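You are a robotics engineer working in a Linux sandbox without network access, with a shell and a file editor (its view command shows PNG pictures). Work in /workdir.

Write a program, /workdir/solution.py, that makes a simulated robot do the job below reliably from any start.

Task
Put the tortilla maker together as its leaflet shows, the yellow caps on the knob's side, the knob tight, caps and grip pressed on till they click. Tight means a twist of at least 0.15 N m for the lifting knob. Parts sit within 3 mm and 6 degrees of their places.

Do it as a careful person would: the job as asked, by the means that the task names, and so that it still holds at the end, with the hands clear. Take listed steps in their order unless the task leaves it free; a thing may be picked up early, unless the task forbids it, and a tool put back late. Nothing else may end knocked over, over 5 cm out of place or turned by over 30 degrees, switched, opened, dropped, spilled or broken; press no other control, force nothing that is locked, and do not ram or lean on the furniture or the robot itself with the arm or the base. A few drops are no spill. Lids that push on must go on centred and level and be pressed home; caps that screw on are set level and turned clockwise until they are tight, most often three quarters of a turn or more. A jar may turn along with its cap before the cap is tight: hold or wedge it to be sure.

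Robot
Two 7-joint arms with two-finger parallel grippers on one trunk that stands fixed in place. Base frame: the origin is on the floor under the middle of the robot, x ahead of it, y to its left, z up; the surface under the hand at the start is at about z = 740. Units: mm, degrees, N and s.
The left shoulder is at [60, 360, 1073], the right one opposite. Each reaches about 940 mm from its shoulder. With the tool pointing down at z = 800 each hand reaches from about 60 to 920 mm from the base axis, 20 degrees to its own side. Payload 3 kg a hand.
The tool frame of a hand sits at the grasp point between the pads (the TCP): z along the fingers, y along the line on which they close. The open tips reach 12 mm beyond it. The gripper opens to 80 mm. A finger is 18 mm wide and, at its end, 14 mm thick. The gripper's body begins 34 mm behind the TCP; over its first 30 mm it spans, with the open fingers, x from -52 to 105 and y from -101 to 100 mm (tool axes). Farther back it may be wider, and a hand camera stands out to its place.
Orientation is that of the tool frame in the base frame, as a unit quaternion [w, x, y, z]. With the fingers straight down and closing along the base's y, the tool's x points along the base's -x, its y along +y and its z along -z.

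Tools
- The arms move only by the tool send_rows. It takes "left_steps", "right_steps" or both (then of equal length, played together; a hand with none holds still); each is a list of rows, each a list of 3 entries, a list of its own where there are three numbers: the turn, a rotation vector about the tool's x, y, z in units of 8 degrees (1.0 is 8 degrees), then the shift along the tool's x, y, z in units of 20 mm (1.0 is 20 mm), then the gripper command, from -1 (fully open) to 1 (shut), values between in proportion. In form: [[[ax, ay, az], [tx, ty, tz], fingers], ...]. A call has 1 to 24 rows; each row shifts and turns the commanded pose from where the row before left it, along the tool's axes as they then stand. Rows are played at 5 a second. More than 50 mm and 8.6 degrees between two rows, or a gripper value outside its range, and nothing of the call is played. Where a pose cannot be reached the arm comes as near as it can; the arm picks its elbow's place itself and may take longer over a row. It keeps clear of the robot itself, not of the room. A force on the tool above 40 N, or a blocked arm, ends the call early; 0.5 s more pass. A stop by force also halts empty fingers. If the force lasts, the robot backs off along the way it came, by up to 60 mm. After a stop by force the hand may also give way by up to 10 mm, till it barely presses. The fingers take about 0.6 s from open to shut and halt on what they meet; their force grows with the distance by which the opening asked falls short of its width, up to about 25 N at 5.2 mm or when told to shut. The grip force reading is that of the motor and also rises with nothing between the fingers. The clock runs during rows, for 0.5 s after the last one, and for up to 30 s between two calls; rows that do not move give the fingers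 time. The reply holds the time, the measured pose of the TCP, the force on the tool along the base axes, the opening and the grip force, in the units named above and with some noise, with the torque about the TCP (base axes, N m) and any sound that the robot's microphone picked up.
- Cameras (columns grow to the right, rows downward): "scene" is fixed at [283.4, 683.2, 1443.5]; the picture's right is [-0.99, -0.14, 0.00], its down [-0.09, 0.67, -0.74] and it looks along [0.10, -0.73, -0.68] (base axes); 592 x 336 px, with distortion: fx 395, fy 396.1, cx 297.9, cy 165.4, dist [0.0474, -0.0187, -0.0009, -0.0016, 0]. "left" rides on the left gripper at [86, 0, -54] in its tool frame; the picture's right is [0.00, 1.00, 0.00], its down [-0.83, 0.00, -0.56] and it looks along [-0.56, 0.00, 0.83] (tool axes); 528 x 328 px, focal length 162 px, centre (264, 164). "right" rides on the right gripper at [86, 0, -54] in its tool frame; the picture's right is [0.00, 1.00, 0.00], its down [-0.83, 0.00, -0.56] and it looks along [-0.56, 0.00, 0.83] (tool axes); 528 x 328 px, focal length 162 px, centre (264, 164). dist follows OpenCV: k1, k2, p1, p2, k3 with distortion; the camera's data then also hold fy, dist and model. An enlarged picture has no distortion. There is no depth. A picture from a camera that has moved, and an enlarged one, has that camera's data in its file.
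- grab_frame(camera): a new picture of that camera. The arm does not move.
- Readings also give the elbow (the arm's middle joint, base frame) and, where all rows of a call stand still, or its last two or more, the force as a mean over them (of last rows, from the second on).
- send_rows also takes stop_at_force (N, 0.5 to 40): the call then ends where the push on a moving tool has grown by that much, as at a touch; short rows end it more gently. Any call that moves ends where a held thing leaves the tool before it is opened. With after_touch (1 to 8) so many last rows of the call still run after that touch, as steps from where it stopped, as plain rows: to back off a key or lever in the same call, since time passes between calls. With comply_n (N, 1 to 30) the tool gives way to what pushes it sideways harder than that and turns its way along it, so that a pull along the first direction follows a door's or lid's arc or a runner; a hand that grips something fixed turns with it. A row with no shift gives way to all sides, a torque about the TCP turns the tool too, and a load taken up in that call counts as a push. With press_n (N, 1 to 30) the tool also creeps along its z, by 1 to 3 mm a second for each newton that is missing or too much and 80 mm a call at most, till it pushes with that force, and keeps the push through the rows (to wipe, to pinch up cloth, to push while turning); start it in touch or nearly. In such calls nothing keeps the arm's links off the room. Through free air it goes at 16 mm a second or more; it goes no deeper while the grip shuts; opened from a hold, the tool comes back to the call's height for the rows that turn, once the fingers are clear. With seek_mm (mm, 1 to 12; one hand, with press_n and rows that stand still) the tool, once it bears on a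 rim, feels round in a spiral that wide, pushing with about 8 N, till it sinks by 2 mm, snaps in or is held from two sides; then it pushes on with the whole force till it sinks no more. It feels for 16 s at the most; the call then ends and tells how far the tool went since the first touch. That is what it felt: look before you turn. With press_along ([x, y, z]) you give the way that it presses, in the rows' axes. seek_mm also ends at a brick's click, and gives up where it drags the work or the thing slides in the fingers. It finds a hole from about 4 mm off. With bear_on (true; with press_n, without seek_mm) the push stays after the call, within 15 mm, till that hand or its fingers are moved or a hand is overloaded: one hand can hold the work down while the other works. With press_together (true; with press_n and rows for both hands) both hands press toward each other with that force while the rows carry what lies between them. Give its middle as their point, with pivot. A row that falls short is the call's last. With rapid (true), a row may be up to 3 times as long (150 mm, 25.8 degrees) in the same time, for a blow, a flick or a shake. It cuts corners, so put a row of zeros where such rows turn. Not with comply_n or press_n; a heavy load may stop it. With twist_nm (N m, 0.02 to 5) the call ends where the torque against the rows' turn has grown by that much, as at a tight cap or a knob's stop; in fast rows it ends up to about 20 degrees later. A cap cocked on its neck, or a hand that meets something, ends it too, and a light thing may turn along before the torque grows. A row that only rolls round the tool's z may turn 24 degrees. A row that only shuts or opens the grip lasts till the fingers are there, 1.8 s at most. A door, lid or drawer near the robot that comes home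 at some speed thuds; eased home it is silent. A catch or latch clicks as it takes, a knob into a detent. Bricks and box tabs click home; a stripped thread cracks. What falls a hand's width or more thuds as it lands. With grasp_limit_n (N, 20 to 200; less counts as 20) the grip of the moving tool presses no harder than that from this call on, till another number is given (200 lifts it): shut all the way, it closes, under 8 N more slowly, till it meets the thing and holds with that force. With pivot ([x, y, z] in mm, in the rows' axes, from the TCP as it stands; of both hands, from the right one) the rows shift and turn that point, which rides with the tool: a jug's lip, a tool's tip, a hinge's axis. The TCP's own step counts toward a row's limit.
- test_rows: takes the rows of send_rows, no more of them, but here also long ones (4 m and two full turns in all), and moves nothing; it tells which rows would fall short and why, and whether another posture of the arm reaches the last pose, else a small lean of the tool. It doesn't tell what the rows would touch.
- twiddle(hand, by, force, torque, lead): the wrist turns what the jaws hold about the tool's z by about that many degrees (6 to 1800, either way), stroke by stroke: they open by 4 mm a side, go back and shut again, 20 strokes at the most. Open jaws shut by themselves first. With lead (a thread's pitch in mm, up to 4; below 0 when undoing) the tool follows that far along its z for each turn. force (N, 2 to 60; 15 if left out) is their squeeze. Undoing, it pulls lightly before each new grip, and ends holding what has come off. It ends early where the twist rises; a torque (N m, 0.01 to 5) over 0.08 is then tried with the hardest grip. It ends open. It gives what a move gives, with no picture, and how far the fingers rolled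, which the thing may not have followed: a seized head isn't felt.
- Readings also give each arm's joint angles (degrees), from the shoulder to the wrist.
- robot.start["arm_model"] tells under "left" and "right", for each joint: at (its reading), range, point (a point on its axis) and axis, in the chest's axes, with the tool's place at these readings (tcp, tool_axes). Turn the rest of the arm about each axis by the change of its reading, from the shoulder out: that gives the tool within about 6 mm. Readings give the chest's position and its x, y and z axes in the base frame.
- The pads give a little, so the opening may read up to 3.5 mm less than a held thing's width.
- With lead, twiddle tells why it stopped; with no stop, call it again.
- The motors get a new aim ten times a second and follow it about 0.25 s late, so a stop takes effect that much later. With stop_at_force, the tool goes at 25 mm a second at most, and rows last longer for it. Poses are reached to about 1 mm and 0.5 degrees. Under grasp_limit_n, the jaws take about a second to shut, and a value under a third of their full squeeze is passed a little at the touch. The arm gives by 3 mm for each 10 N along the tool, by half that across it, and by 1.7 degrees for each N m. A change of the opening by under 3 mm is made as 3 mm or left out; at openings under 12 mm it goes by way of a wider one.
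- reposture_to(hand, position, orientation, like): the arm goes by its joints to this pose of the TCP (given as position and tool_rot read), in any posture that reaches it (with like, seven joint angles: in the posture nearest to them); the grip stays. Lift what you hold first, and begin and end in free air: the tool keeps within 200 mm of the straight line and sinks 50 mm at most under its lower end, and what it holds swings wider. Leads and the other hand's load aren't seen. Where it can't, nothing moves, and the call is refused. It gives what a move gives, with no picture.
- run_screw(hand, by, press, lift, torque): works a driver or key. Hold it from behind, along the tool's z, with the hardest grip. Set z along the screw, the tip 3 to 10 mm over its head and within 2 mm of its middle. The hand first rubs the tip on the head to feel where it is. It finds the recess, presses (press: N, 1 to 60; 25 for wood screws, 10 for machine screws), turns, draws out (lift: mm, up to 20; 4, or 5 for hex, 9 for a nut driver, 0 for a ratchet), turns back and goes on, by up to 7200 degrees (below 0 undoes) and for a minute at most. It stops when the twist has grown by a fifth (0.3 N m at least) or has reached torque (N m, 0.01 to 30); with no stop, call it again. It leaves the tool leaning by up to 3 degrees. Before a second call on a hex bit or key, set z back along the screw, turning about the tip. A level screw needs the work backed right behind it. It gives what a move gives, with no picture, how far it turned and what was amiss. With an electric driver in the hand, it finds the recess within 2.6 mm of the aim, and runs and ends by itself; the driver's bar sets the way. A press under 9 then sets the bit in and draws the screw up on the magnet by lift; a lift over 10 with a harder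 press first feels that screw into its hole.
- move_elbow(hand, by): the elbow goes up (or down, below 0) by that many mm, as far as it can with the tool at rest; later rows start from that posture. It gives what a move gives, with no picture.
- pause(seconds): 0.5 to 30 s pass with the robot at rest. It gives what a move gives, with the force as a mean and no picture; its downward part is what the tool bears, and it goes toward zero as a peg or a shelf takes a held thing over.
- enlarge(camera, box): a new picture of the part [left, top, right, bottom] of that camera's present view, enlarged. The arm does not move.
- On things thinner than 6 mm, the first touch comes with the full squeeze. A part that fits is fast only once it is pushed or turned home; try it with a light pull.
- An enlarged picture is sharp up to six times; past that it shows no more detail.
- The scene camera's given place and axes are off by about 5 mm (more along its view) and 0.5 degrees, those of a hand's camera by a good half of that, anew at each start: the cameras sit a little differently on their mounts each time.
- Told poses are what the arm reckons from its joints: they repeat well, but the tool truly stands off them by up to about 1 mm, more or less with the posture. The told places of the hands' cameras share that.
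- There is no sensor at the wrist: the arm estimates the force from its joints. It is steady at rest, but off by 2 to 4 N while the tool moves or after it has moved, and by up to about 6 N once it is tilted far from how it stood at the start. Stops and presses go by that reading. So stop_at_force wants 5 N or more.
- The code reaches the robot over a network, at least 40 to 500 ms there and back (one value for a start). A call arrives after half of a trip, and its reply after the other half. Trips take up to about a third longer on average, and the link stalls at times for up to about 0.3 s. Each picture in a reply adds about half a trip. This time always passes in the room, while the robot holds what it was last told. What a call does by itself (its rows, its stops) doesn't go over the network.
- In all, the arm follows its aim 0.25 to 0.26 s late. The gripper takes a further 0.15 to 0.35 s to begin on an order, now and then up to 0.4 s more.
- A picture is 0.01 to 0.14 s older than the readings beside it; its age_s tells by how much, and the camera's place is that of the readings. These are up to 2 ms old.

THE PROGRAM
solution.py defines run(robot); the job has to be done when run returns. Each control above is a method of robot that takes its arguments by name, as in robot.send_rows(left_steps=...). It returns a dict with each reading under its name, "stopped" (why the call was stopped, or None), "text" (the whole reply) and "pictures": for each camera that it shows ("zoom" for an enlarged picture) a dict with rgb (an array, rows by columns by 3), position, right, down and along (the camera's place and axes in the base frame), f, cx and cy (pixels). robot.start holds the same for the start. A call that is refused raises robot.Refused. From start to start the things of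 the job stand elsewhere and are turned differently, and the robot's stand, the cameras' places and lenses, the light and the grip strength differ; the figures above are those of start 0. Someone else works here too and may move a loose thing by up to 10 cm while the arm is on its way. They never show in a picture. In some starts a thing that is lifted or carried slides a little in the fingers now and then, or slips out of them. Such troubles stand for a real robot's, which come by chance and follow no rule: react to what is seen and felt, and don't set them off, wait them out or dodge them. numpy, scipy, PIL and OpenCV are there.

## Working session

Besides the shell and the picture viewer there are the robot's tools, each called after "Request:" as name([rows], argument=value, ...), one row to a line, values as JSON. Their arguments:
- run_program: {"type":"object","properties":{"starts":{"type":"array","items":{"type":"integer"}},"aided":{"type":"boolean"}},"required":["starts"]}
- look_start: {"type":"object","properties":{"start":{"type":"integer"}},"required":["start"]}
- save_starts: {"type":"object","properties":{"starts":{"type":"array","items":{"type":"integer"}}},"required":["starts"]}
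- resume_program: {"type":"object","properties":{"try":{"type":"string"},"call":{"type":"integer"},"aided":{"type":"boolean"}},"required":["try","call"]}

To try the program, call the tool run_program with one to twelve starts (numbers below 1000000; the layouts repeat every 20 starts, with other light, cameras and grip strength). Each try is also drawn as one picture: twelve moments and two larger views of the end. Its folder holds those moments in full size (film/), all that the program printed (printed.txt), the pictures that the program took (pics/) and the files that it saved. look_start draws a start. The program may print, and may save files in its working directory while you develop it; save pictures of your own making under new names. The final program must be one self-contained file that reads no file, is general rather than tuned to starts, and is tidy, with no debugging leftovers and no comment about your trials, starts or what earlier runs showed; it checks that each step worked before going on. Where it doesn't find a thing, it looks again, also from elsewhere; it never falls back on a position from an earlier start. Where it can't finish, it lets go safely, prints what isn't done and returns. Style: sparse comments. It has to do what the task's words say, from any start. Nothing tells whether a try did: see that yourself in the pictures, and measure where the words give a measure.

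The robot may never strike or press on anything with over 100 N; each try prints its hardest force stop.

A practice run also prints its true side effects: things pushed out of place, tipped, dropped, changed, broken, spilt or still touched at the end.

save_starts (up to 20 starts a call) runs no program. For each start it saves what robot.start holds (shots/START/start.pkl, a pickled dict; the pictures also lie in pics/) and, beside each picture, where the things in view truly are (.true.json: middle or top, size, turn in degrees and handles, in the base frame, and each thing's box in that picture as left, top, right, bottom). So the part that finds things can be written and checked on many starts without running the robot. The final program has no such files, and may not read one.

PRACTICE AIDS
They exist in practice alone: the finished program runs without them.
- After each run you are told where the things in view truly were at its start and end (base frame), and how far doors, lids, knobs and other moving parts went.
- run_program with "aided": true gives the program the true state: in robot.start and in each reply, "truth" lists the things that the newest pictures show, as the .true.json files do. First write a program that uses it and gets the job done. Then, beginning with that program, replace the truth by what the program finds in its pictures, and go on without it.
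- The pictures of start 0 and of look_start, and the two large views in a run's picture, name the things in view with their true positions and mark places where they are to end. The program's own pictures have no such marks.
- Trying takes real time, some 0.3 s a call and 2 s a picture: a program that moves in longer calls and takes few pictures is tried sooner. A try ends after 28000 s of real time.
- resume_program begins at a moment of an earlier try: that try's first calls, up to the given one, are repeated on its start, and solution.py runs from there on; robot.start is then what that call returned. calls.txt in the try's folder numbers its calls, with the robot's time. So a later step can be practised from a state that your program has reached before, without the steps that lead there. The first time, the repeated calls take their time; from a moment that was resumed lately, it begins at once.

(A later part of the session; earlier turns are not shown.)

View /workdir/view/scenes0.png

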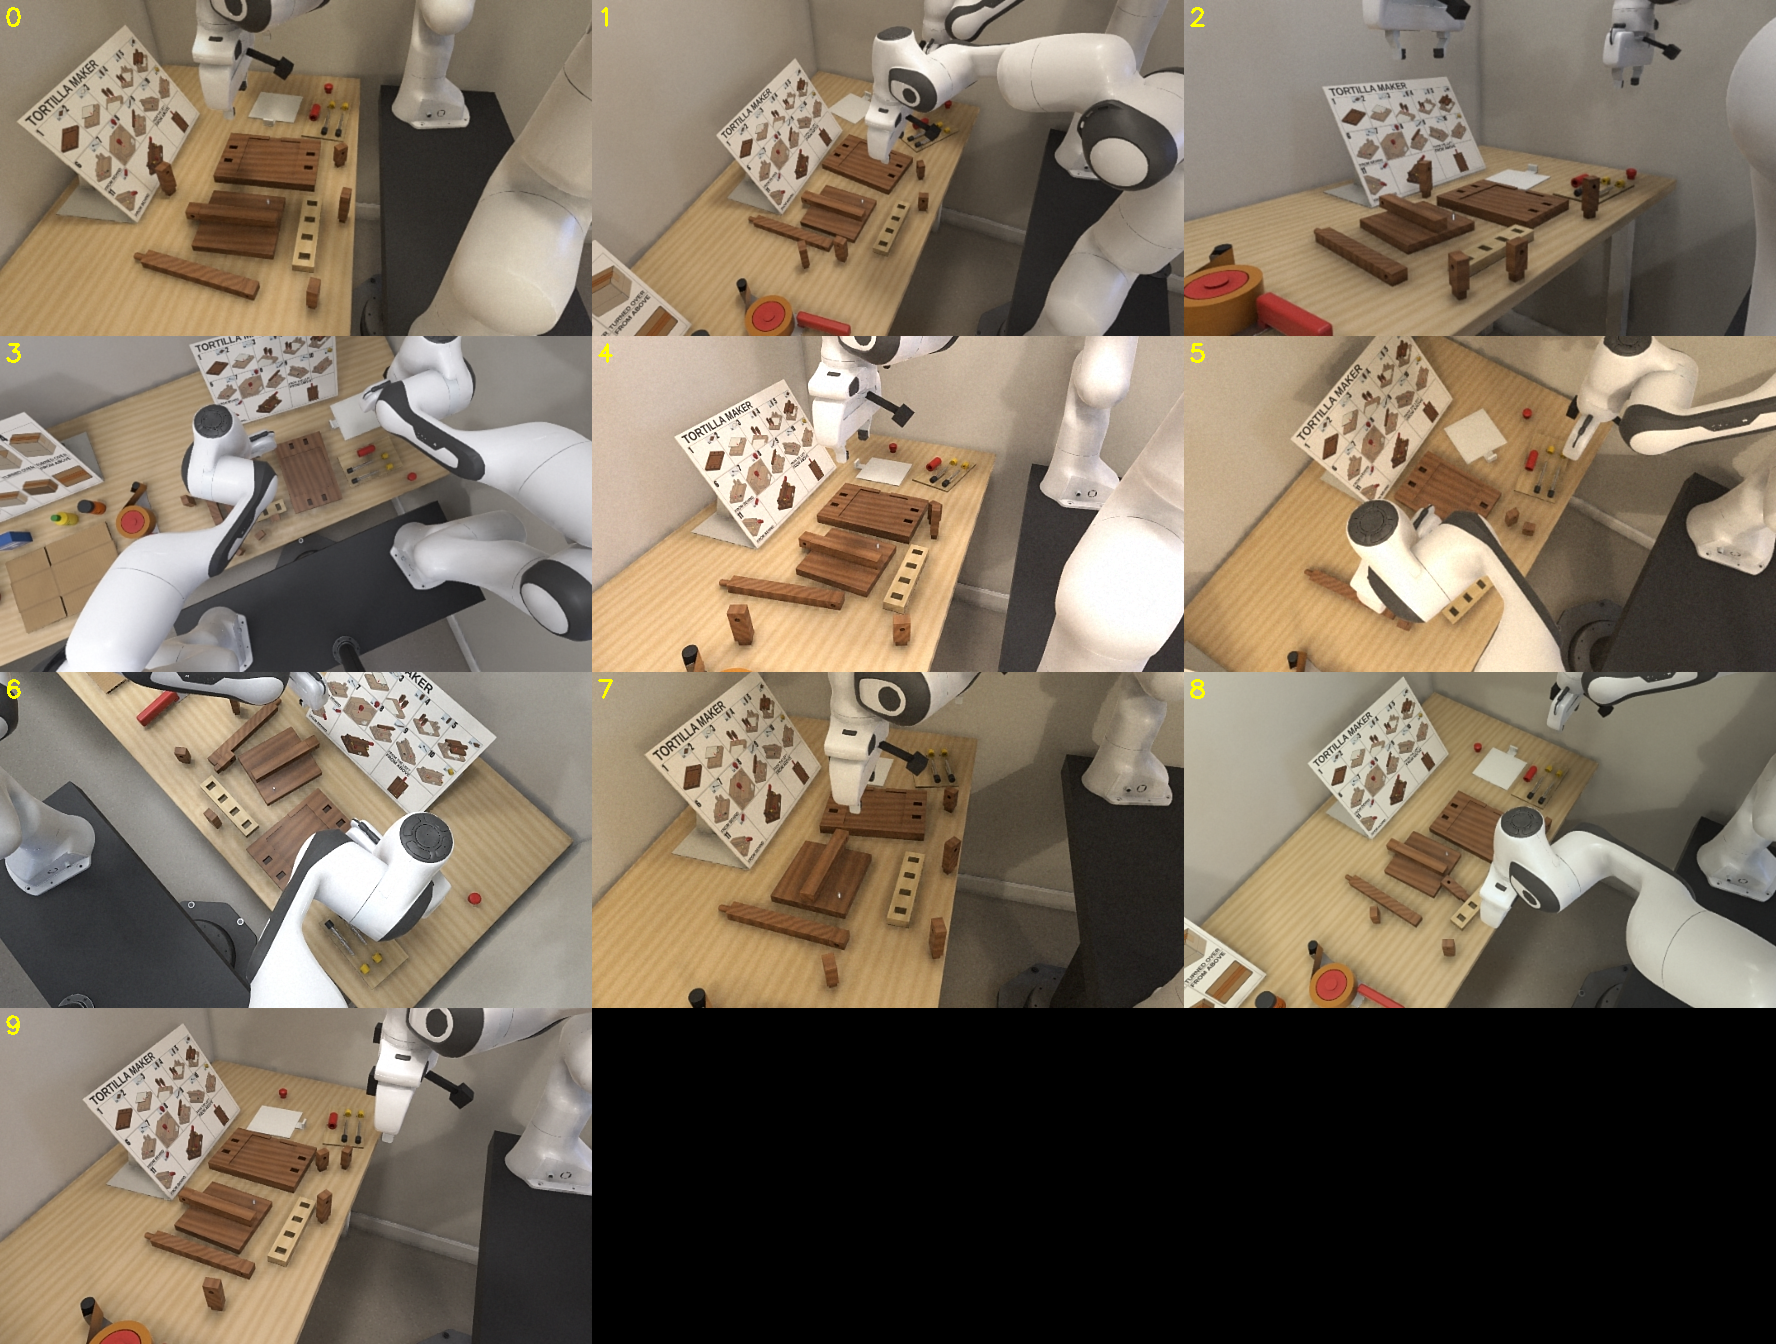

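View /workdir/view/scenes1.png

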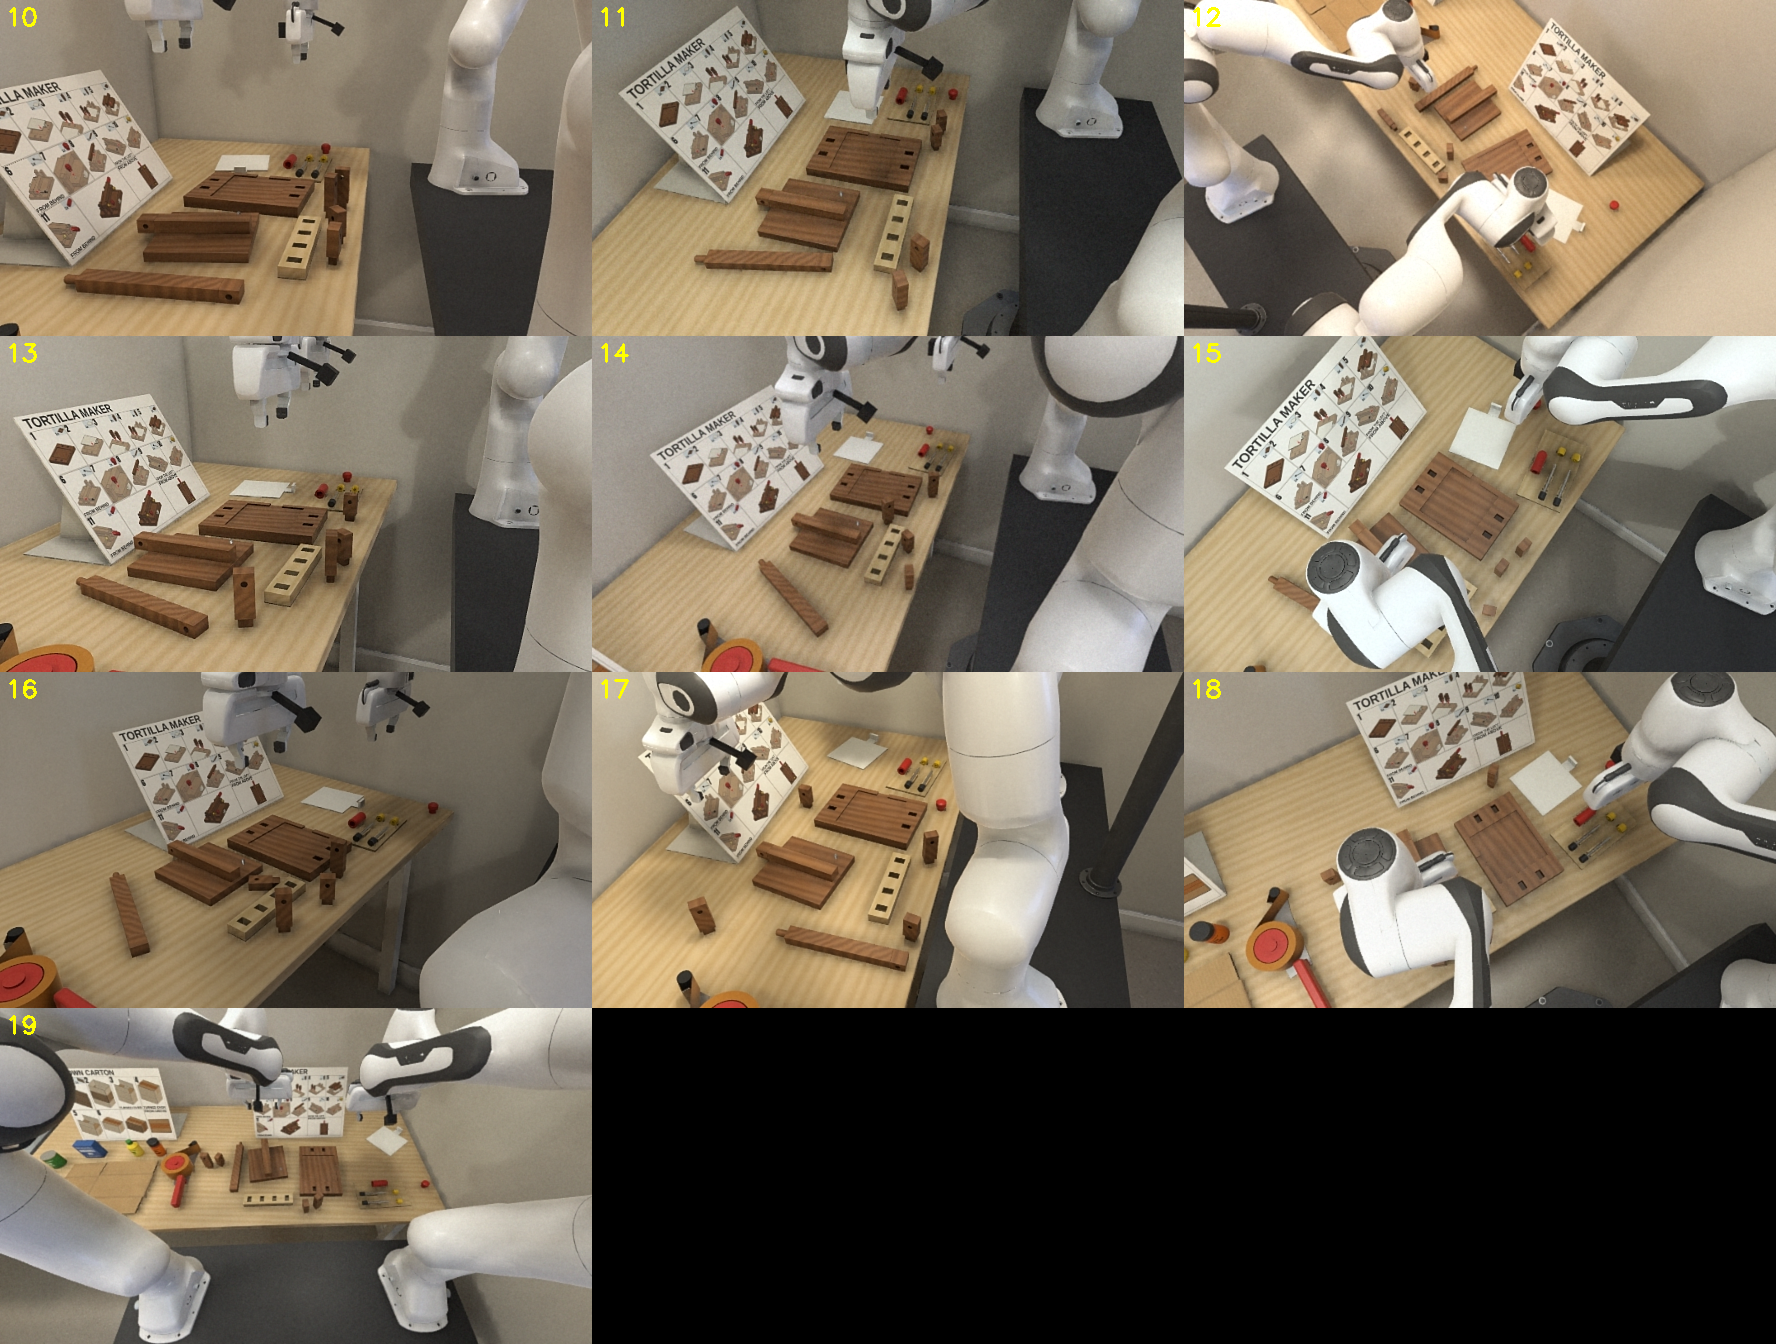

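```bash
cd /workdir; cat > dev/layouts.py <<'E'
import json,sys
ab={'tortilla maker base':'B','press liner':'Li','short press post':'S','tall press post':'T','pressing plate':'P','press lever':'Lv','lifting knob':'K','pin rest':'R','post holder':'H','tortilla maker leaflet':'Lf'}
def load(s):
    th={}
    for c in ['scene','left','right']:
        for t in json.load(open(f'/workdir/shots/{s}/pics/000_{c}.true.json'))['things']:
            th[(t['name'],tuple(t['centre']))]=t
    return list(th.values())
if __name__=='__main__':
  for s in range(20):
    out=[]
    for t in load(s):
        if t['name'] in ab:
            c=t['centre']; out.append(f"{ab[t['name']]}({c[0]:.0f},{c[1]:.0f};{t['yaw']:.0f}"+(f" t{t['tilt']} z{c[2]:.0f}" if t['tilt'] and t['name']!='press lever' else '')+")")
    print(s,' '.join(out))
E
python3 dev/layouts.py
```

```text
0 B(455,-65;-90) Li(485,-307;86) S(302,307;173) S(275,-84;129) T(257,96;-10) T(672,70;-20) P(496,143;-90) Lv(542,279;-100) K(332,-429;81) R(322,-284;-95) H(330,147;-90)
1 B(703,-71;-97) Li(879,-352;-105) S(523,-80;35) S(472,45;105) T(619,296;85) T(702,348;-140) P(712,155;-91) Lv(797,273;-90) K(546,-482;-113) R(570,-306;-122) H(530,147;-90)
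2 B(665,-51;-90) Li(768,-261;-85) S(483,287;69) S(447,193;173) T(850,9;-162) T(481,-119;-23) P(736,155;-97) Lv(712,310;-93) K(529,-454;6) R(558,-297;-93) H(530,147;-90)
3 B(429,-116;-95) Li(553,-341;90) S(324,47;178 t5 z777) S(290,115;21) T(270,198;125) T(485,291;91) P(503,115;-89) Lv(514,230;-90) K(273,-441;70) H(358,97;-92) R(379,-335;-90)
4 B(537,-55;-91) Li(606,-281;0) S(377,-66;67) S(341,308;114) T(364,-18;12) T(609,403;-69) P(540,142;-94) Lv(614,280;-82) K(614,-420;85) H(380,147;-90) R(413,-342;-104)
5 B(727,-55;90) Li(755,-258;153) S(602,132;-98 t90 z755) S(484,-81;-72) T(537,-81;-28) T(621,284;9) P(744,137;-87) Lv(796,298;-83) K(668,-405;125) R(541,-282;-78) H(523,129;-104)
6 B(509,-61;89) Li(643,-317;-93) S(429,328;-139) S(500,248;94 t90 z755) T(374,133;-174) T(630,349;-38) P(622,139;-101) Lv(608,280;-86) K(721,-453;81) R(450,-339;-93) Lf(859,-3;-90)
7 B(654,-82;-83) Li(735,-284;-90) S(476,-142;66) S(617,384;31) T(450,287;23) T(451,72;145) P(708,144;177) Lv(747,294;-94) K(802,-403;39) R(549,-330;-73) H(530,147;-90)
8 B(746,-76;-89) Li(813,-342;-90) S(560,-176;171) S(822,328;-142) T(596,301;-58) T(684,141;3 t75 z758) P(832,118;-87) Lv(851,273;-91) K(922,-359;117) H(612,134;-98) R(666,-351;-89)
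9 B(751,-106;-90) Li(786,-290;-175) S(534,-166;-10) S(590,-133;142) T(528,38;155) T(647,328;-77) P(764,116;-93) Lv(751,235;-90) K(833,-430;74) R(588,-348;-78) H(580,97;-90)
10 B(530,-171;-94) Li(620,-393;101) S(323,11;37) S(322,80;176) T(328,-145;-91) T(347,-98;-8) P(571,45;-81) Lv(574,209;-87) K(410,-549;168) R(448,-392;-92) Lf(840,-32;-86)
11 B(550,-62;-91) Li(642,-289;-91) S(385,-214;25) S(389,-147;30) T(368,217;-119) T(388,302;-149) P(634,138;-91) Lv(665,275;-79) K(371,-386;-142) R(477,-339;-91) H(430,147;-90)
12 B(714,-121;-101) Li(733,-350;-68) S(526,-25;-130) S(659,305;-150) T(595,26;140) T(512,264;1 t90 z755) P(762,123;-92) Lv(748,237;-90) K(891,-438;46) R(558,-352;-91) H(535,104;-87)
13 B(570,-109;-86) Li(672,-357;-173) S(396,-201;90) S(363,20;53) T(370,88;15) T(454,257;114) P(643,108;-90) Lv(635,269;-102) K(472,-515;169) H(430,97;-90) R(464,-347;-86)
14 B(548,-140;-88) Li(698,-350;-93) S(382,64;56) S(345,170;23) T(466,-16;-41) T(377,-171;113) P(604,89;-92) Lv(602,287;-116) K(485,-533;45) R(427,-383;-94) H(430,97;-90)
15 B(667,-90;-89) Li(731,-293;-77) S(456,80;-67) S(586,269;-79) T(473,-84;171) T(488,-15;-4) P(740,118;-99) Lv(792,301;-83) K(668,-440;-163) H(530,147;-90) R(528,-310;-79)
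16 B(670,-78;-90) Li(734,-387;-175) S(612,78;17 t90 z750) S(475,46;124) T(491,162;133) T(510,-48;100) P(754,117;-89) Lv(769,304;-115) K(475,-481;32) R(562,-285;-86) H(552,133;-88)
17 B(396,-76;-95) Li(537,-383;-105) S(579,-72;-95) S(205,260;-98) T(217,41;-59) T(601,356;-47) P(497,154;-98) Lv(331,324;-89) K(230,-164;155) Lf(743,-33;-89) R(330,-308;-97)
18 B(631,-56;92) Li(741,-256;-82) S(465,102;-131) S(775,356;178) T(807,-115;-144) T(472,225;157) P(691,166;-94) Lv(699,287;-90) K(686,-414;-32) H(530,147;-90) R(563,-278;-82)
19 B(469,-113;-92) Li(649,-465;-51) S(283,-45;99) S(516,309;-111) T(297,-90;-144) T(502,356;180) P(527,113;-82) Lv(508,240;-89) K(380,-533;-107) R(348,-353;-88) Lf(768,-36;-91)
```

```bash
cd /workdir; cat > dev/lib0.py <<'E'
import numpy as np, cv2, pickle, time
from scipy.spatial.transform import Rotation as Rot
def q2R(q): return Rot.from_quat([q[1],q[2],q[3],q[0]]).as_matrix()
def Rz(a): return Rot.from_euler('z',a,degrees=True).as_matrix()
def Ry(a): return Rot.from_euler('y',a,degrees=True).as_matrix()
def Rx(a): return Rot.from_euler('x',a,degrees=True).as_matrix()
DOWN=np.diag([-1.,1,-1])
CAMP=np.array([86,0,-54.]); CAMA=np.array([-0.563,0,0.8264])
class Bot:
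    def __init__(s,robot):
        s.r=robot; s.st=robot.start; s.g={'left':-1,'right':-1}; s.shots=[]
    def pose(s,h): return np.array(s.st[h+'_position']),q2R(s.st[h+'_tool_rot'])
    def rows(s,h,p,R,step=40,astep=8,g=None):
        p0,R0=s.pose(h)
        w=Rot.from_matrix(R0.T@R).as_rotvec(degrees=True)
        n=int(max(1,np.ceil(np.linalg.norm(p-p0)/step),np.ceil(np.linalg.norm(w)/astep)))
        rows=[];Rc=R0
        for i in range(n):
            rows.append([list(w/n/8),list(Rc.T@(p-p0)/n/20),s.g[h] if g is None else g]); Rc=Rc@Rot.from_rotvec(w/n,degrees=True).as_matrix()
        return rows
    def move(s,h,p,R,step=40,astep=8,**kw):
        p=np.array(p,float)
        rows=s.rows(h,p,R,step,astep)
        for i in range(0,len(rows),24):
            s.st=s.r.send_rows(**{h+'_steps':rows[i:i+24]},**kw)
            if s.st['stopped']: print('STOP',s.st['stopped']); break
        p1,R1=s.pose(h)
        print('move',h,p.round(1),'err',(p1-p).round(1),Rot.from_matrix(R.T@R1).as_rotvec(degrees=True).round(2),'t',s.st['clock'],s.st[h+'_joint angles'])
    def look(s,h,target,R,dist):
        p=np.array(target)-R@CAMA*dist-R@CAMP
        s.move(h,p,R)
    def shot(s,h,box=None):
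        r=s.r.grab_frame(camera=h) if box is None else s.r.enlarge(camera=h,box=box)
        k=list(r['pictures'])[0]
        s.shots.append(dict(cam=h,box=box,pic=r['pictures'][k],truth=r.get('truth'),st={a:b for a,b in s.st.items() if a not in('pictures','truth')}))
        return r
    def save(s): pickle.dump(s.shots,open('shots.pkl','wb'))
E
cat dev/lib0.py > solution.py; cat >> solution.py <<'E'
def run(robot):
    b=Bot(robot)
    print(dir(robot))
    print(robot.start.get('truth'))
    t=time.time()
    R=Ry(-20)@DOWN
    b.move('left',[560,0,1060],R)
    print(time.time()-t,b.st.keys(), b.st['pictures'].keys()); print(b.st['text'])
    r=b.shot('left'); print(time.time()-t,r['text'],r.keys(),r['truth'])
    for box in ([132,82,396,246],[176,100,264,164],[264,100,352,164],[176,164,264,228],[264,164,352,228],[0,0,528,328],[200,100,300,200]):
        r=b.shot('left',box); print(time.time()-t,r['text'],{k:(v if k!='rgb' else v.shape) for k,v in r['pictures']['zoom'].items()})
    b.save()
E
```

```text
(no output)
```

Request:
run_program(starts=[0], aided=true)

```text
start 0: the program ran to its end; ended at 2 s after 9 calls; force stops 0; side effects: none; picture: runs/003_start0/film.png
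truly, at the start (base frame, mm): tortilla maker base middle [455.0, -65.0, 752.0], turned -90.0 degrees; press liner middle [485.0, -307.0, 751.0], turned 86.0 degrees; short press post middle [302.0, 307.0, 773.0], turned 173.0 degrees; short press post middle [275.0, -84.0, 773.0], turned 129.0 degrees; tall press post middle [257.0, 96.0, 785.0], turned -10.0 degrees; tall press post middle [672.0, 70.0, 785.0], turned -20.0 degrees; pressing plate middle [496.0, 143.0, 762.0], turned -90.0 degrees; press lever middle [542.0, 279.0, 751.0], turned -100.0 degrees; hinge pin middle [283.0, -242.0, 755.0], turned -4.0 degrees; hinge pin middle [323.0, -245.0, 755.0], turned -4.0 degrees; lifting knob middle [332.0, -429.0, 754.0], turned 81.0 degrees; pin cap middle [274.0, -332.0, 755.0], turned -5.0 degrees; pin cap middle [314.0, -335.0, 755.0], turned -5.0 degrees; lever grip middle [361.0, -287.0, 759.0], turned -5.0 degrees; pin rest middle [322.0, -284.0, 747.0], turned -95.0 degrees; post holder middle [330.0, 147.0, 750.0], turned -90.0 degrees
truly, at the end (base frame, mm): tortilla maker base middle [455.0, -65.0, 752.0], turned -90.0 degrees; press liner middle [485.0, -307.0, 751.0], turned 86.0 degrees; short press post middle [302.0, 307.0, 773.0], turned 173.0 degrees; short press post middle [275.0, -84.0, 773.0], turned 129.0 degrees; tall press post middle [257.0, 96.0, 785.0], turned -10.0 degrees; tall press post middle [672.0, 70.0, 785.0], turned -20.0 degrees; pressing plate middle [496.0, 143.0, 762.0], turned -90.0 degrees; press lever middle [542.0, 279.0, 751.0], turned -100.0 degrees; hinge pin middle [283.0, -242.0, 755.0], turned -4.0 degrees; hinge pin middle [323.0, -245.0, 755.0], turned -4.0 degrees; lifting knob middle [332.0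, -429.0, 754.0], turned 81.0 degrees; pin cap middle [274.0, -332.0, 755.0], turned -5.0 degrees; pin cap middle [314.0, -335.0, 755.0], turned -5.0 degrees; lever grip middle [361.0, -287.0, 759.0], turned -5.0 degrees; pin rest middle [322.0, -284.0, 747.0], turned -95.0 degrees; tortilla maker leaflet middle [804.0, -41.0, 873.0], turned -91.0 degrees
t', 'centre': [804.0, -41.0, 873.0], 'size': [420.0, 193.0, 265.0], 'yaw': -91.0, 'tilt': 0, 'foot_top_z': [740.0, 1005.0]}]
1.404256820678711 2.00 times; it has an f, cx and cy of its own {'position': array([4.5900e+02, 2.0000e-01, 1.0821e+03]), 'right': array([ 0.0036,  1.    , -0.0014]), 'down': array([ 0.5865, -0.001 ,  0.81  ]), 'along': array([ 0.81  , -0.0038, -0.5865]), 'f': 323.8, 'cx': 264.0, 'cy': 164.0, 'age_s': 0.107, 'rgb': (328, 528, 3)}
1.721153974533081 5.12 times; it has an f, cx and cy of its own {'position': array([4.5910e+02, 3.0000e-01, 1.0823e+03]), 'right': array([ 0.0038,  1.    , -0.0021]), 'down': array([ 5.858e-01, -5.000e-04,  8.105e-01]), 'along': array([ 0.8105, -0.0043, -0.5858]), 'f': 829.6, 'cx': 489.5, 'cy': 328.0, 'age_s': 0.103, 'rgb': (328, 528, 3)}
2.0233209133148193 5.12 times; it has an f, cx and cy of its own {'position': array([4.5910e+02, 3.0000e-01, 1.0823e+03]), 'right': array([ 0.0037,  1.    , -0.0022]), 'down': array([ 5.858e-01, -4.000e-04,  8.105e-01]), 'along': array([ 0.8105, -0.0044, -0.5858]), 'f': 829.6, 'cx': 38.5, 'cy': 328.0, 'age_s': 0.113, 'rgb': (328, 528, 3)}
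2.319758653640747 5.12 times; it has an f, cx and cy of its own {'position': array([4.5910e+02, 4.0000e-01, 1.0825e+03]), 'right': array([ 0.0035,  1.    , -0.0023]), 'down': array([ 5.859e-01, -2.000e-04,  8.103e-01]), 'along': array([ 0.8103, -0.0042, -0.5859]), 'f': 829.6, 'cx': 489.5, 'cy': 0.0, 'age_s': 0.099, 'rgb': (328, 528, 3)}
2.6188690662384033 5.12 times; it has an f, cx and cy of its own {'position': array([4.5910e+02, 4.0000e-01, 1.0825e+03]), 'right': array([ 0.0036,  1.    , -0.0024]), 'down': array([ 5.859e-01, -2.000e-04,  8.103e-01]), 'along': array([ 0.8103, -0.0043, -0.5859]), 'f': 829.6, 'cx': 38.5, 'cy': 0.0, 'age_s': 0.109, 'rgb': (328, 528, 3)}
2.944136619567871 1.00 times; it has an f, cx and cy of its own {'position': array([4.5910e+02, 4.0000e-01, 1.0825e+03]), 'right': array([ 0.0036,  1.    , -0.0025]), 'down': array([ 5.859e-01, -1.000e-04,  8.103e-01]), 'along': array([ 0.8103, -0.0044, -0.5859]), 'f': 161.9, 'cx': 264.0, 'cy': 164.0, 'age_s': 0.095, 'rgb': (328, 528, 3)}
3.2469425201416016 3.28 times; it has an f, cx and cy of its own {'position': array([4.5910e+02, 4.0000e-01, 1.0825e+03]), 'right': array([ 0.0036,  1.    , -0.0025]), 'down': array([ 5.859e-01, -1.000e-04,  8.103e-01]), 'along': array([ 0.8103, -0.0044, -0.5859]), 'f': 531.0, 'cx': 309.9, 'cy': 209.9, 'age_s': 0.115, 'rgb': (328, 528, 3)}
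```

```bash
cd /workdir; ls runs/003_start0 runs/003_start0/*/; cut -c1-600 runs/003_start0/printed.txt | head -30; cat runs/003_start0/calls.txt | cut -c1-200
```

```text
runs/003_start0:
calls.txt
film
film.png
pics
printed.txt
shots.pkl
solution.py

runs/003_start0/film/:
00_0s.png
01_0s.png
02_0s.png
03_0s.png
04_0s.png
05_0s.png
06_2s.png
07_2s.png
08_2s.png
09_2s.png
10_2s.png
11_2s.png

runs/003_start0/pics/:
000_left.json
000_left.png
000_right.json
000_right.png
000_scene.json
000_scene.png
002_left.json
002_left.png
003_zoom.json
003_zoom.png
004_zoom.json
004_zoom.png
005_zoom.json
005_zoom.png
006_zoom.json
006_zoom.png
007_zoom.json
007_zoom.png
008_zoom.json
008_zoom.png
009_zoom.json
009_zoom.png
['Refused', '__class__', '__copy__', '__deepcopy__', '__delattr__', '__dict__', '__dir__', '__doc__', '__eq__', '__firstlineno__', '__format__', '__ge__', '__getattr__', '__getattribute__', '__getstate__', '__gt__', '__hash__', '__init__', '__init_subclass__', '__le__', '__lt__', '__module__', '__ne__', '__new__', '__reduce__', '__reduce_ex__', '__repr__', '__setattr__', '__sizeof__', '__static_attributes__', '__str__', '__subclasshook__', '__weakref__', '_answer', '_n', 'start']
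[{'name': 'tortilla maker base', 'centre': [455.0, -65.0, 752.0], 'size': [170.0, 250.0, 24.0], 'yaw': -90.0, 'tilt': 0, 'foot_top_z': [740.0, 764.0]}, {'name': 'press liner', 'centre': [485.0, -307.0, 751.0], 'size': [168.0, 140.0, 22.0], 'yaw': 86.0, 'tilt': 0, 'foot_top_z': [740.0, 762.0]}, {'name': 'short press post', 'centre': [302.0, 307.0, 773.0], 'size': [20.0, 30.0, 66.0], 'yaw': 173.0, 'tilt': 0, 'foot_top_z': [740.0, 806.0]}, {'name': 'short press post', 'centre': [275.0, -84.0, 773.0], 'size': [20.0, 30.0, 66.0], 'yaw': 129.0, 'tilt': 0, 'foot_top_z': [740.0, 806.0]}, {'name': 'tal
move left [ 560.    0. 1060.] err [ 0.  -0.9  0.4] [-0.09  0.19  0.13] t 1.2 [28.3, 5.6, 9.9, 118.0, -19.5, 42.3, 50.7]
0.6438801288604736 dict_keys(['stopped', 'text', 'clock', 'left_position', 'left_tool_rot', 'left_force', 'left_wrist_torque', 'left_finger_gap', 'left_grasp_force', 'left_joint angles', 'left_elbow', 'right_position', 'right_tool_rot', 'right_force', 'right_wrist_torque', 'right_finger_gap', 'right_grasp_force', 'right_joint angles', 'right_elbow', "left joints allow a turn about the tool's z of", 'chest position', 'chest axes', 'truth', 'pictures']) dict_keys([])
clock: 1.2
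left_position: [560.0, -0.9, 1060.4]
left_tool_rot: [0.172, 0.001, 0.985, 0.001]
left_force: [-2.1, -0.3, -1.1]
left_wrist_torque: [-0.1, -0.13, -0.11]
left_finger_gap: 79.9
left_grasp_force: 0.0
left_joint angles: [28.3, 5.6, 9.9, 118.0, -19.5, 42.3, 50.7]
left_elbow: [151.9, 295.1, 1379.9]
right_position: [488.6, -312.6, 992.7]
right_tool_rot: [0.0, -0.002, 1.0, 0.0]
right_force: [-0.9, 2.3, 0.1]
right_wrist_torque: [-0.22, -0.09, 0.0]
right_finger_gap: 79.9
right_grasp_force: 0.1
right_joint angles: [1.7, -13.7, 4.7, 146.4, 1.5, 47.3, 5.1]
right_elbow: [65.1, -353.1, 1399.2]
left joints allow a turn about the tool's z of: [260.0, -70.0]
chest position: [-0.1, 0.2, 1073.1]
chest axes: [[1.0, 0.0, 0.0002], [0.0, 1.0, -0.0001], [-0.0002, 0.0001, 1.0]]
1.0608763694763184 taken dict_keys(['stopped', 'text', 'taken', 'truth', 'pictures']) [{'name': 'tortilla maker base', 'centre': [455.0, -65.0, 752.0], 'size': [170.0, 250.0, 24.0], 'yaw': -90.0, 'tilt': 0, 'foot_top_z': [740.0, 764.0]}, {'name': 'press liner', 'centre': [485.0, -307.0, 751.0], 'size': [168.0, 140.0, 22.0], 'yaw': 86.0, 'tilt': 0, 'foot_top_z': [740.0, 762.0]}, {'name': 'short press post', 'centre': [302.0, 307.0, 773.0], 'size': [20.0, 30.0, 66.0], 'yaw': 173.0, 'tilt': 0, 'foot_top_z': [740.0, 806.0]}, {'name': 'short press post', 'centre': [275.0, -84.0, 773.0], 'size': [20
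1.404256820678711 2.00 times; it has an f, cx and cy of its own {'position': array([4.5900e+02, 2.0000e-01, 1.0821e+03]), 'right': array([ 0.0036,  1.    , -0.0014]), 'down': array([ 0.5865, -0.001 ,  0.81  ]), 'along': array([ 0.81  , -0.0038, -0.5865]), 'f': 323.8, 'cx': 264.0, 'cy': 164.0, 'age_s': 0.107, 'rgb': (328, 528, 3)}
1.721153974533081 5.12 times; it has an f, cx and cy of its own {'position': array([4.5910e+02, 3.0000e-01, 1.0823e+03]), 'right': array([ 0.0038,  1.    , -0.0021]), 'down': array([ 5.858e-01, -5.000e-04,  8.105e-01]), 'along': array([ 0.8105, -0.0043, -0.5858]), 'f': 829.6, 'cx': 489.5, 'cy': 328.0, 'age_s': 0.103, 'rgb': (328, 528, 3)}
2.0233209133148193 5.12 times; it has an f, cx and cy of its own {'position': array([4.5910e+02, 3.0000e-01, 1.0823e+03]), 'right': array([ 0.0037,  1.    , -0.0022]), 'down': array([ 5.858e-01, -4.000e-04,  8.105e-01]), 'along': array([ 0.8105, -0.0044, -0.5858]), 'f': 829.6, 'cx': 38.5, 'cy': 328.0, 'age_s': 0.113, 'rgb': (328, 528, 3)}
2.319758653640747 5.12 times; it has an f, cx and cy of its own {'position': array([4.5910e+02, 4.0000e-01, 1.0825e+03]), 'right': array([ 0.0035,  1.    , -0.0023]), 'down': array([ 5.859e-01, -2.000e-04,  8.103e-01]), 'along': array([ 0.8103, -0.0042, -0.5859]), 'f': 829.6, 'cx': 489.5, 'cy': 0.0, 'age_s': 0.099, 'rgb': (328, 528, 3)}
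2.6188690662384033 5.12 times; it has an f, cx and cy of its own {'position': array([4.5910e+02, 4.0000e-01, 1.0825e+03]), 'right': array([ 0.0036,  1.    , -0.0024]), 'down': array([ 5.859e-01, -2.000e-04,  8.103e-01]), 'along': array([ 0.8103, -0.0043, -0.5859]), 'f': 829.6, 'cx': 38.5, 'cy': 0.0, 'age_s': 0.109, 'rgb': (328, 528, 3)}
1 1.2 s send_rows
2 1.2 s grab_frame
3 1.4 s enlarge
4 1.5 s enlarge
5 1.6 s enlarge
6 1.7 s enlarge
7 1.9 s enlarge
8 2.0 s enlarge
9 2.1 s enlarge
```

View /workdir/runs/003_start0/film.png

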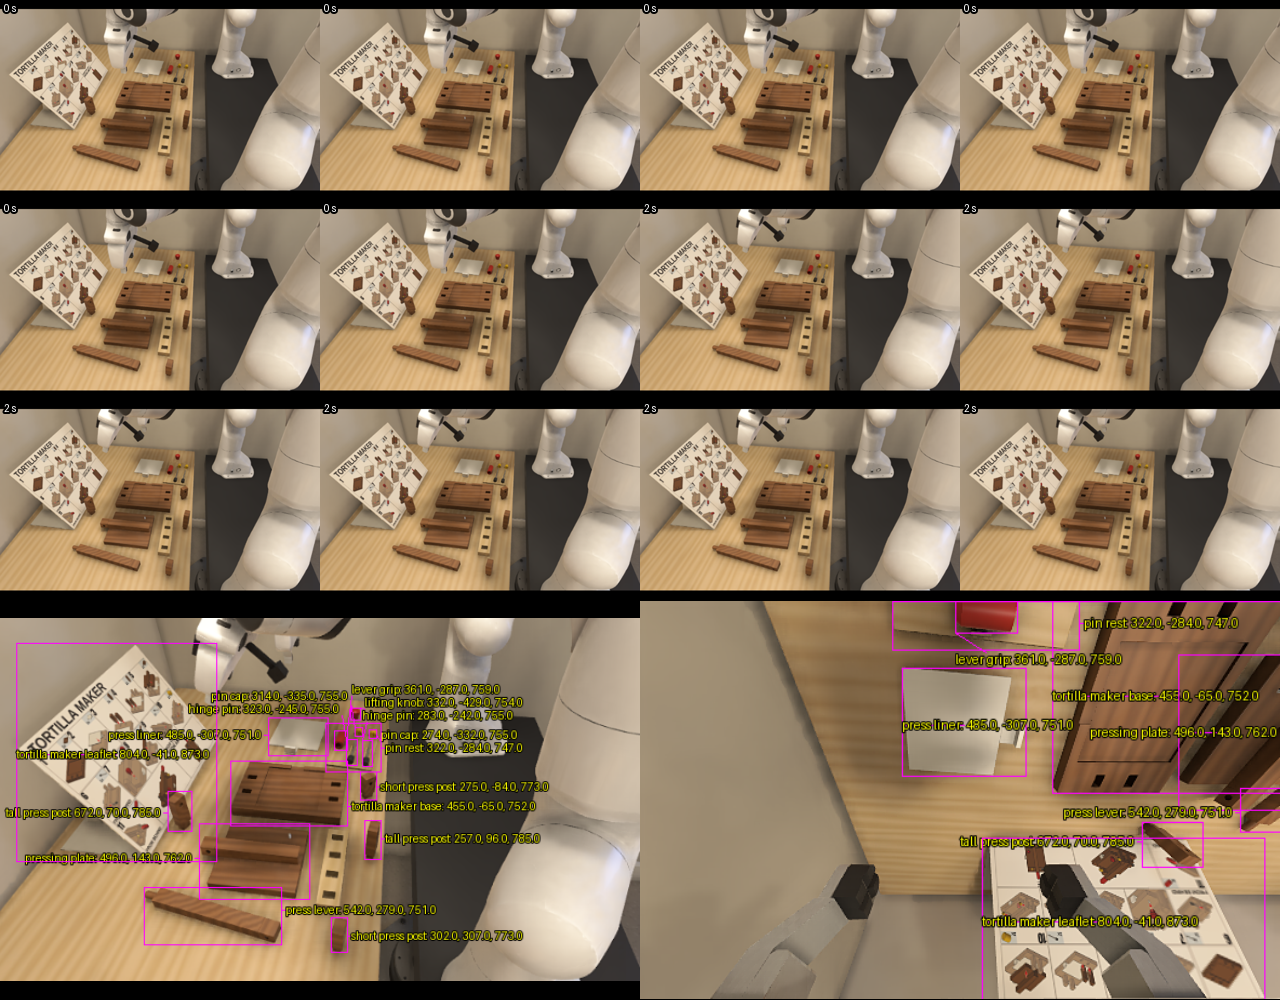

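```bash
cd /workdir; cat > dev/mont.py <<'E'
import sys,cv2,numpy as np,glob
# usage: mont.py out cols flip files...
out,cols,flip=sys.argv[1],int(sys.argv[2]),int(sys.argv[3])
ims=[]
for f in sys.argv[4:]:
    im=cv2.imread(f)
    if flip and 'scene' not in f and 'film' not in f: im=im[::-1,::-1].copy()
    cv2.putText(im,f.split('/')[-1][:-4],(3,14),0,0.45,(0,255,255),1)
    ims.append(im)
h=max(i.shape[0] for i in ims);w=max(i.shape[1] for i in ims)
ims=[cv2.copyMakeBorder(i,0,h-i.shape[0],0,w-i.shape[1],0) for i in ims]
while len(ims)%cols: ims.append(np.zeros_like(ims[0]))
cv2.imwrite('/workdir/view/'+out+'.png',np.vstack([np.hstack(ims[i:i+cols]) for i in range(0,len(ims),cols)]))
E
python3 dev/mont.py a 2 1 runs/003_start0/pics/00{2_left,3_zoom,7_zoom,6_zoom,5_zoom,4_zoom}.png
```

```text
(no output)
```

View /workdir/view/a.png

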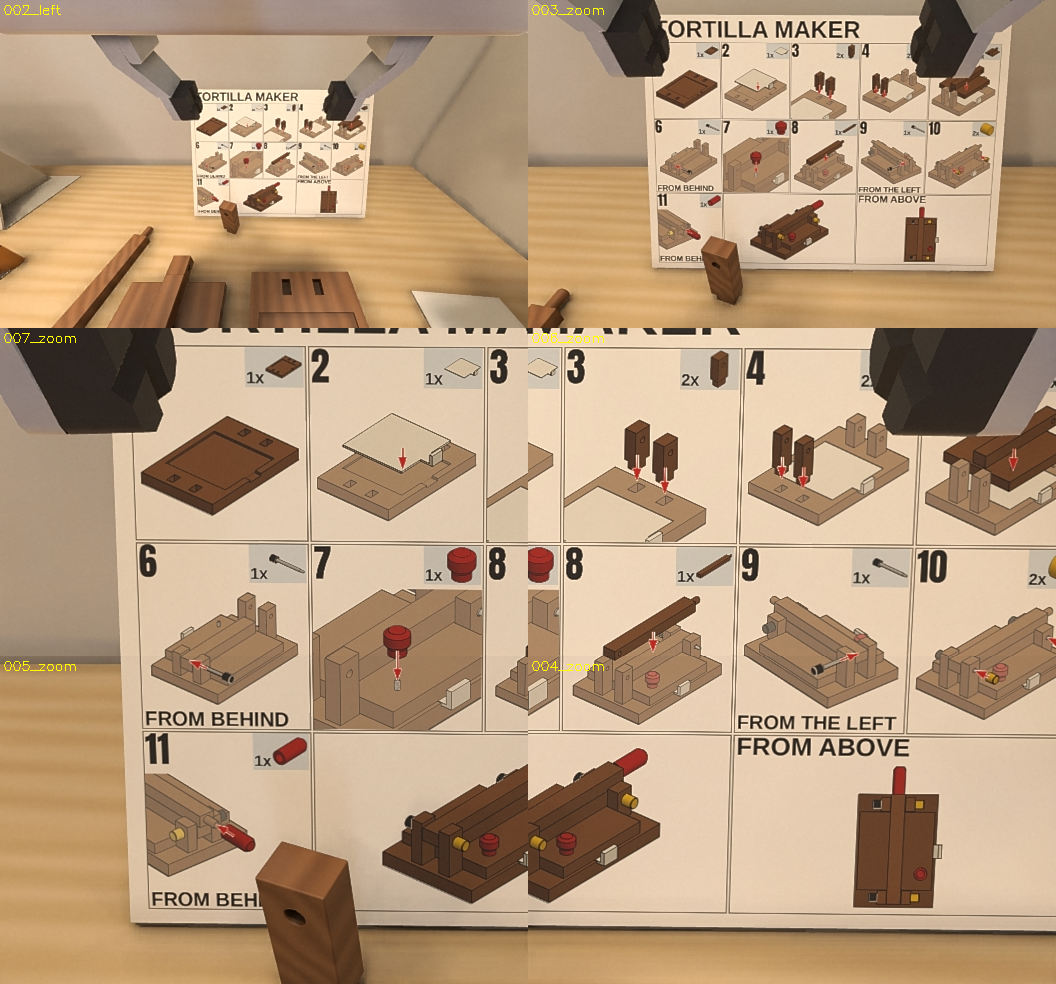

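```bash
cd /workdir; cat >> dev/lib0.py <<'E'
def proj(pic,P):
    d=np.asarray(P,float)-pic['position']; z=d@pic['along']
    return np.stack([pic['cx']+pic['f']*(d@pic['right'])/z,pic['cy']+pic['f']*(d@pic['down'])/z],-1)
def zoomat(b,h,P,k):
    p,R=b.pose(h); c=p+R@CAMP
    pic=dict(position=c,along=R@CAMA,right=R[:,1],down=R@np.array([-0.8264,0,-0.563]),f=161.9,cx=264,cy=164)
    u,v=proj(pic,P); w,hh=264/k,164/k
    u=np.clip(u,w,528-w); v=np.clip(v,hh,328-hh)
    return b.shot(h,[int(round(x)) for x in (u-w,v-hh,u+w,v+hh)])
E
cat dev/lib0.py > solution.py; cat >> solution.py <<'E'
def run(robot):
    b=Bot(robot)
    R=Ry(-20)@DOWN
    b.move('right',[450,-450,1050],DOWN)
    b.move('left',[660,40,1060],R)
    # leaflet plane
    for y0,ys in ((40,(125,45,-40)),(-120,(-120,-205))):
        b.move('left',[690,y0,1040],R)
        for z,x in ((940,833),(870,787),(790,740)):
            for y in ys: zoomat(b,'left',[x,y,z],6)
    b.move('left',[450,200,1050],DOWN)
    b.save()
E
```

```text
(no output)
```

Request:
run_program(starts=[0], aided=true)

```text
start 0: the program ran to its end; ended at 11 s after 20 calls; force stops 0; side effects: none; picture: runs/004_start0/film.png
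truly, at the start (base frame, mm): tortilla maker base middle [455.0, -65.0, 752.0], turned -90.0 degrees; press liner middle [485.0, -307.0, 751.0], turned 86.0 degrees; short press post middle [302.0, 307.0, 773.0], turned 173.0 degrees; short press post middle [275.0, -84.0, 773.0], turned 129.0 degrees; tall press post middle [257.0, 96.0, 785.0], turned -10.0 degrees; tall press post middle [672.0, 70.0, 785.0], turned -20.0 degrees; pressing plate middle [496.0, 143.0, 762.0], turned -90.0 degrees; press lever middle [542.0, 279.0, 751.0], turned -100.0 degrees; hinge pin middle [283.0, -242.0, 755.0], turned -4.0 degrees; hinge pin middle [323.0, -245.0, 755.0], turned -4.0 degrees; lifting knob middle [332.0, -429.0, 754.0], turned 81.0 degrees; pin cap middle [274.0, -332.0, 755.0], turned -5.0 degrees; pin cap middle [314.0, -335.0, 755.0], turned -5.0 degrees; lever grip middle [361.0, -287.0, 759.0], turned -5.0 degrees; pin rest middle [322.0, -284.0, 747.0], turned -95.0 degrees; post holder middle [330.0, 147.0, 750.0], turned -90.0 degrees
truly, at the end (base frame, mm): tortilla maker base middle [455.0, -65.0, 752.0], turned -90.0 degrees; press liner middle [485.0, -307.0, 751.0], turned 86.0 degrees; short press post middle [302.0, 307.0, 773.0], turned 173.0 degrees; short press post middle [275.0, -84.0, 773.0], turned 129.0 degrees; tall press post middle [257.0, 96.0, 785.0], turned -10.0 degrees; tall press post middle [672.0, 70.0, 785.0], turned -20.0 degrees; pressing plate middle [496.0, 143.0, 762.0], turned -90.0 degrees; press lever middle [542.0, 279.0, 751.0], turned -100.0 degrees; hinge pin middle [283.0, -242.0, 755.0], turned -4.0 degrees; hinge pin middle [323.0, -245.0, 755.0], turned -4.0 degrees; lifting knob middle [332.0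, -429.0, 754.0], turned 81.0 degrees; pin cap middle [274.0, -332.0, 755.0], turned -5.0 degrees; pin cap middle [314.0, -335.0, 755.0], turned -5.0 degrees; lever grip middle [361.0, -287.0, 759.0], turned -5.0 degrees; post holder middle [330.0, 147.0, 750.0], turned -90.0 degrees; pin rest middle [322.0, -284.0, 747.0], turned -95.0 degrees
move right [ 450. -450. 1050.] err [-1.1  1.  -0.4] [ 0.    0.   -0.23] t 1.4 [-6.2, -24.8, -6.5, 147.3, -3.2, 57.4, -10.6]
move left [ 660.   40. 1060.] err [-0.6 -0.7  0.8] [-0.23  0.42  0.04] t 2.9 [25.3, 15.5, 4.9, 104.9, -16.1, 43.8, 39.9]
move left [ 690.   40. 1040.] err [ 0.1  0.  -0.7] [ 0.23 -0.17 -0.04] t 3.7 [24.4, 20.9, 4.3, 100.4, -16.2, 41.7, 38.8]
move left [ 690. -120. 1040.] err [ 0.8  1.1 -0.8] [-0.21 -0.17  0.15] t 7.1 [36.1, 39.2, 5.0, 70.7, -19.5, 56.0, 48.5]
move left [ 450.  200. 1050.] err [-0.5 -0.8 -0.6] [ 0.23 -0.11 -0.11] t 11.2 [21.0, -20.5, 1.3, 143.8, 0.7, 56.6, 22.0]
```

```bash
cd /workdir; python3 dev/mont.py a 3 1 runs/004_start0/pics/*zoom.png
```

```text
(no output)
```

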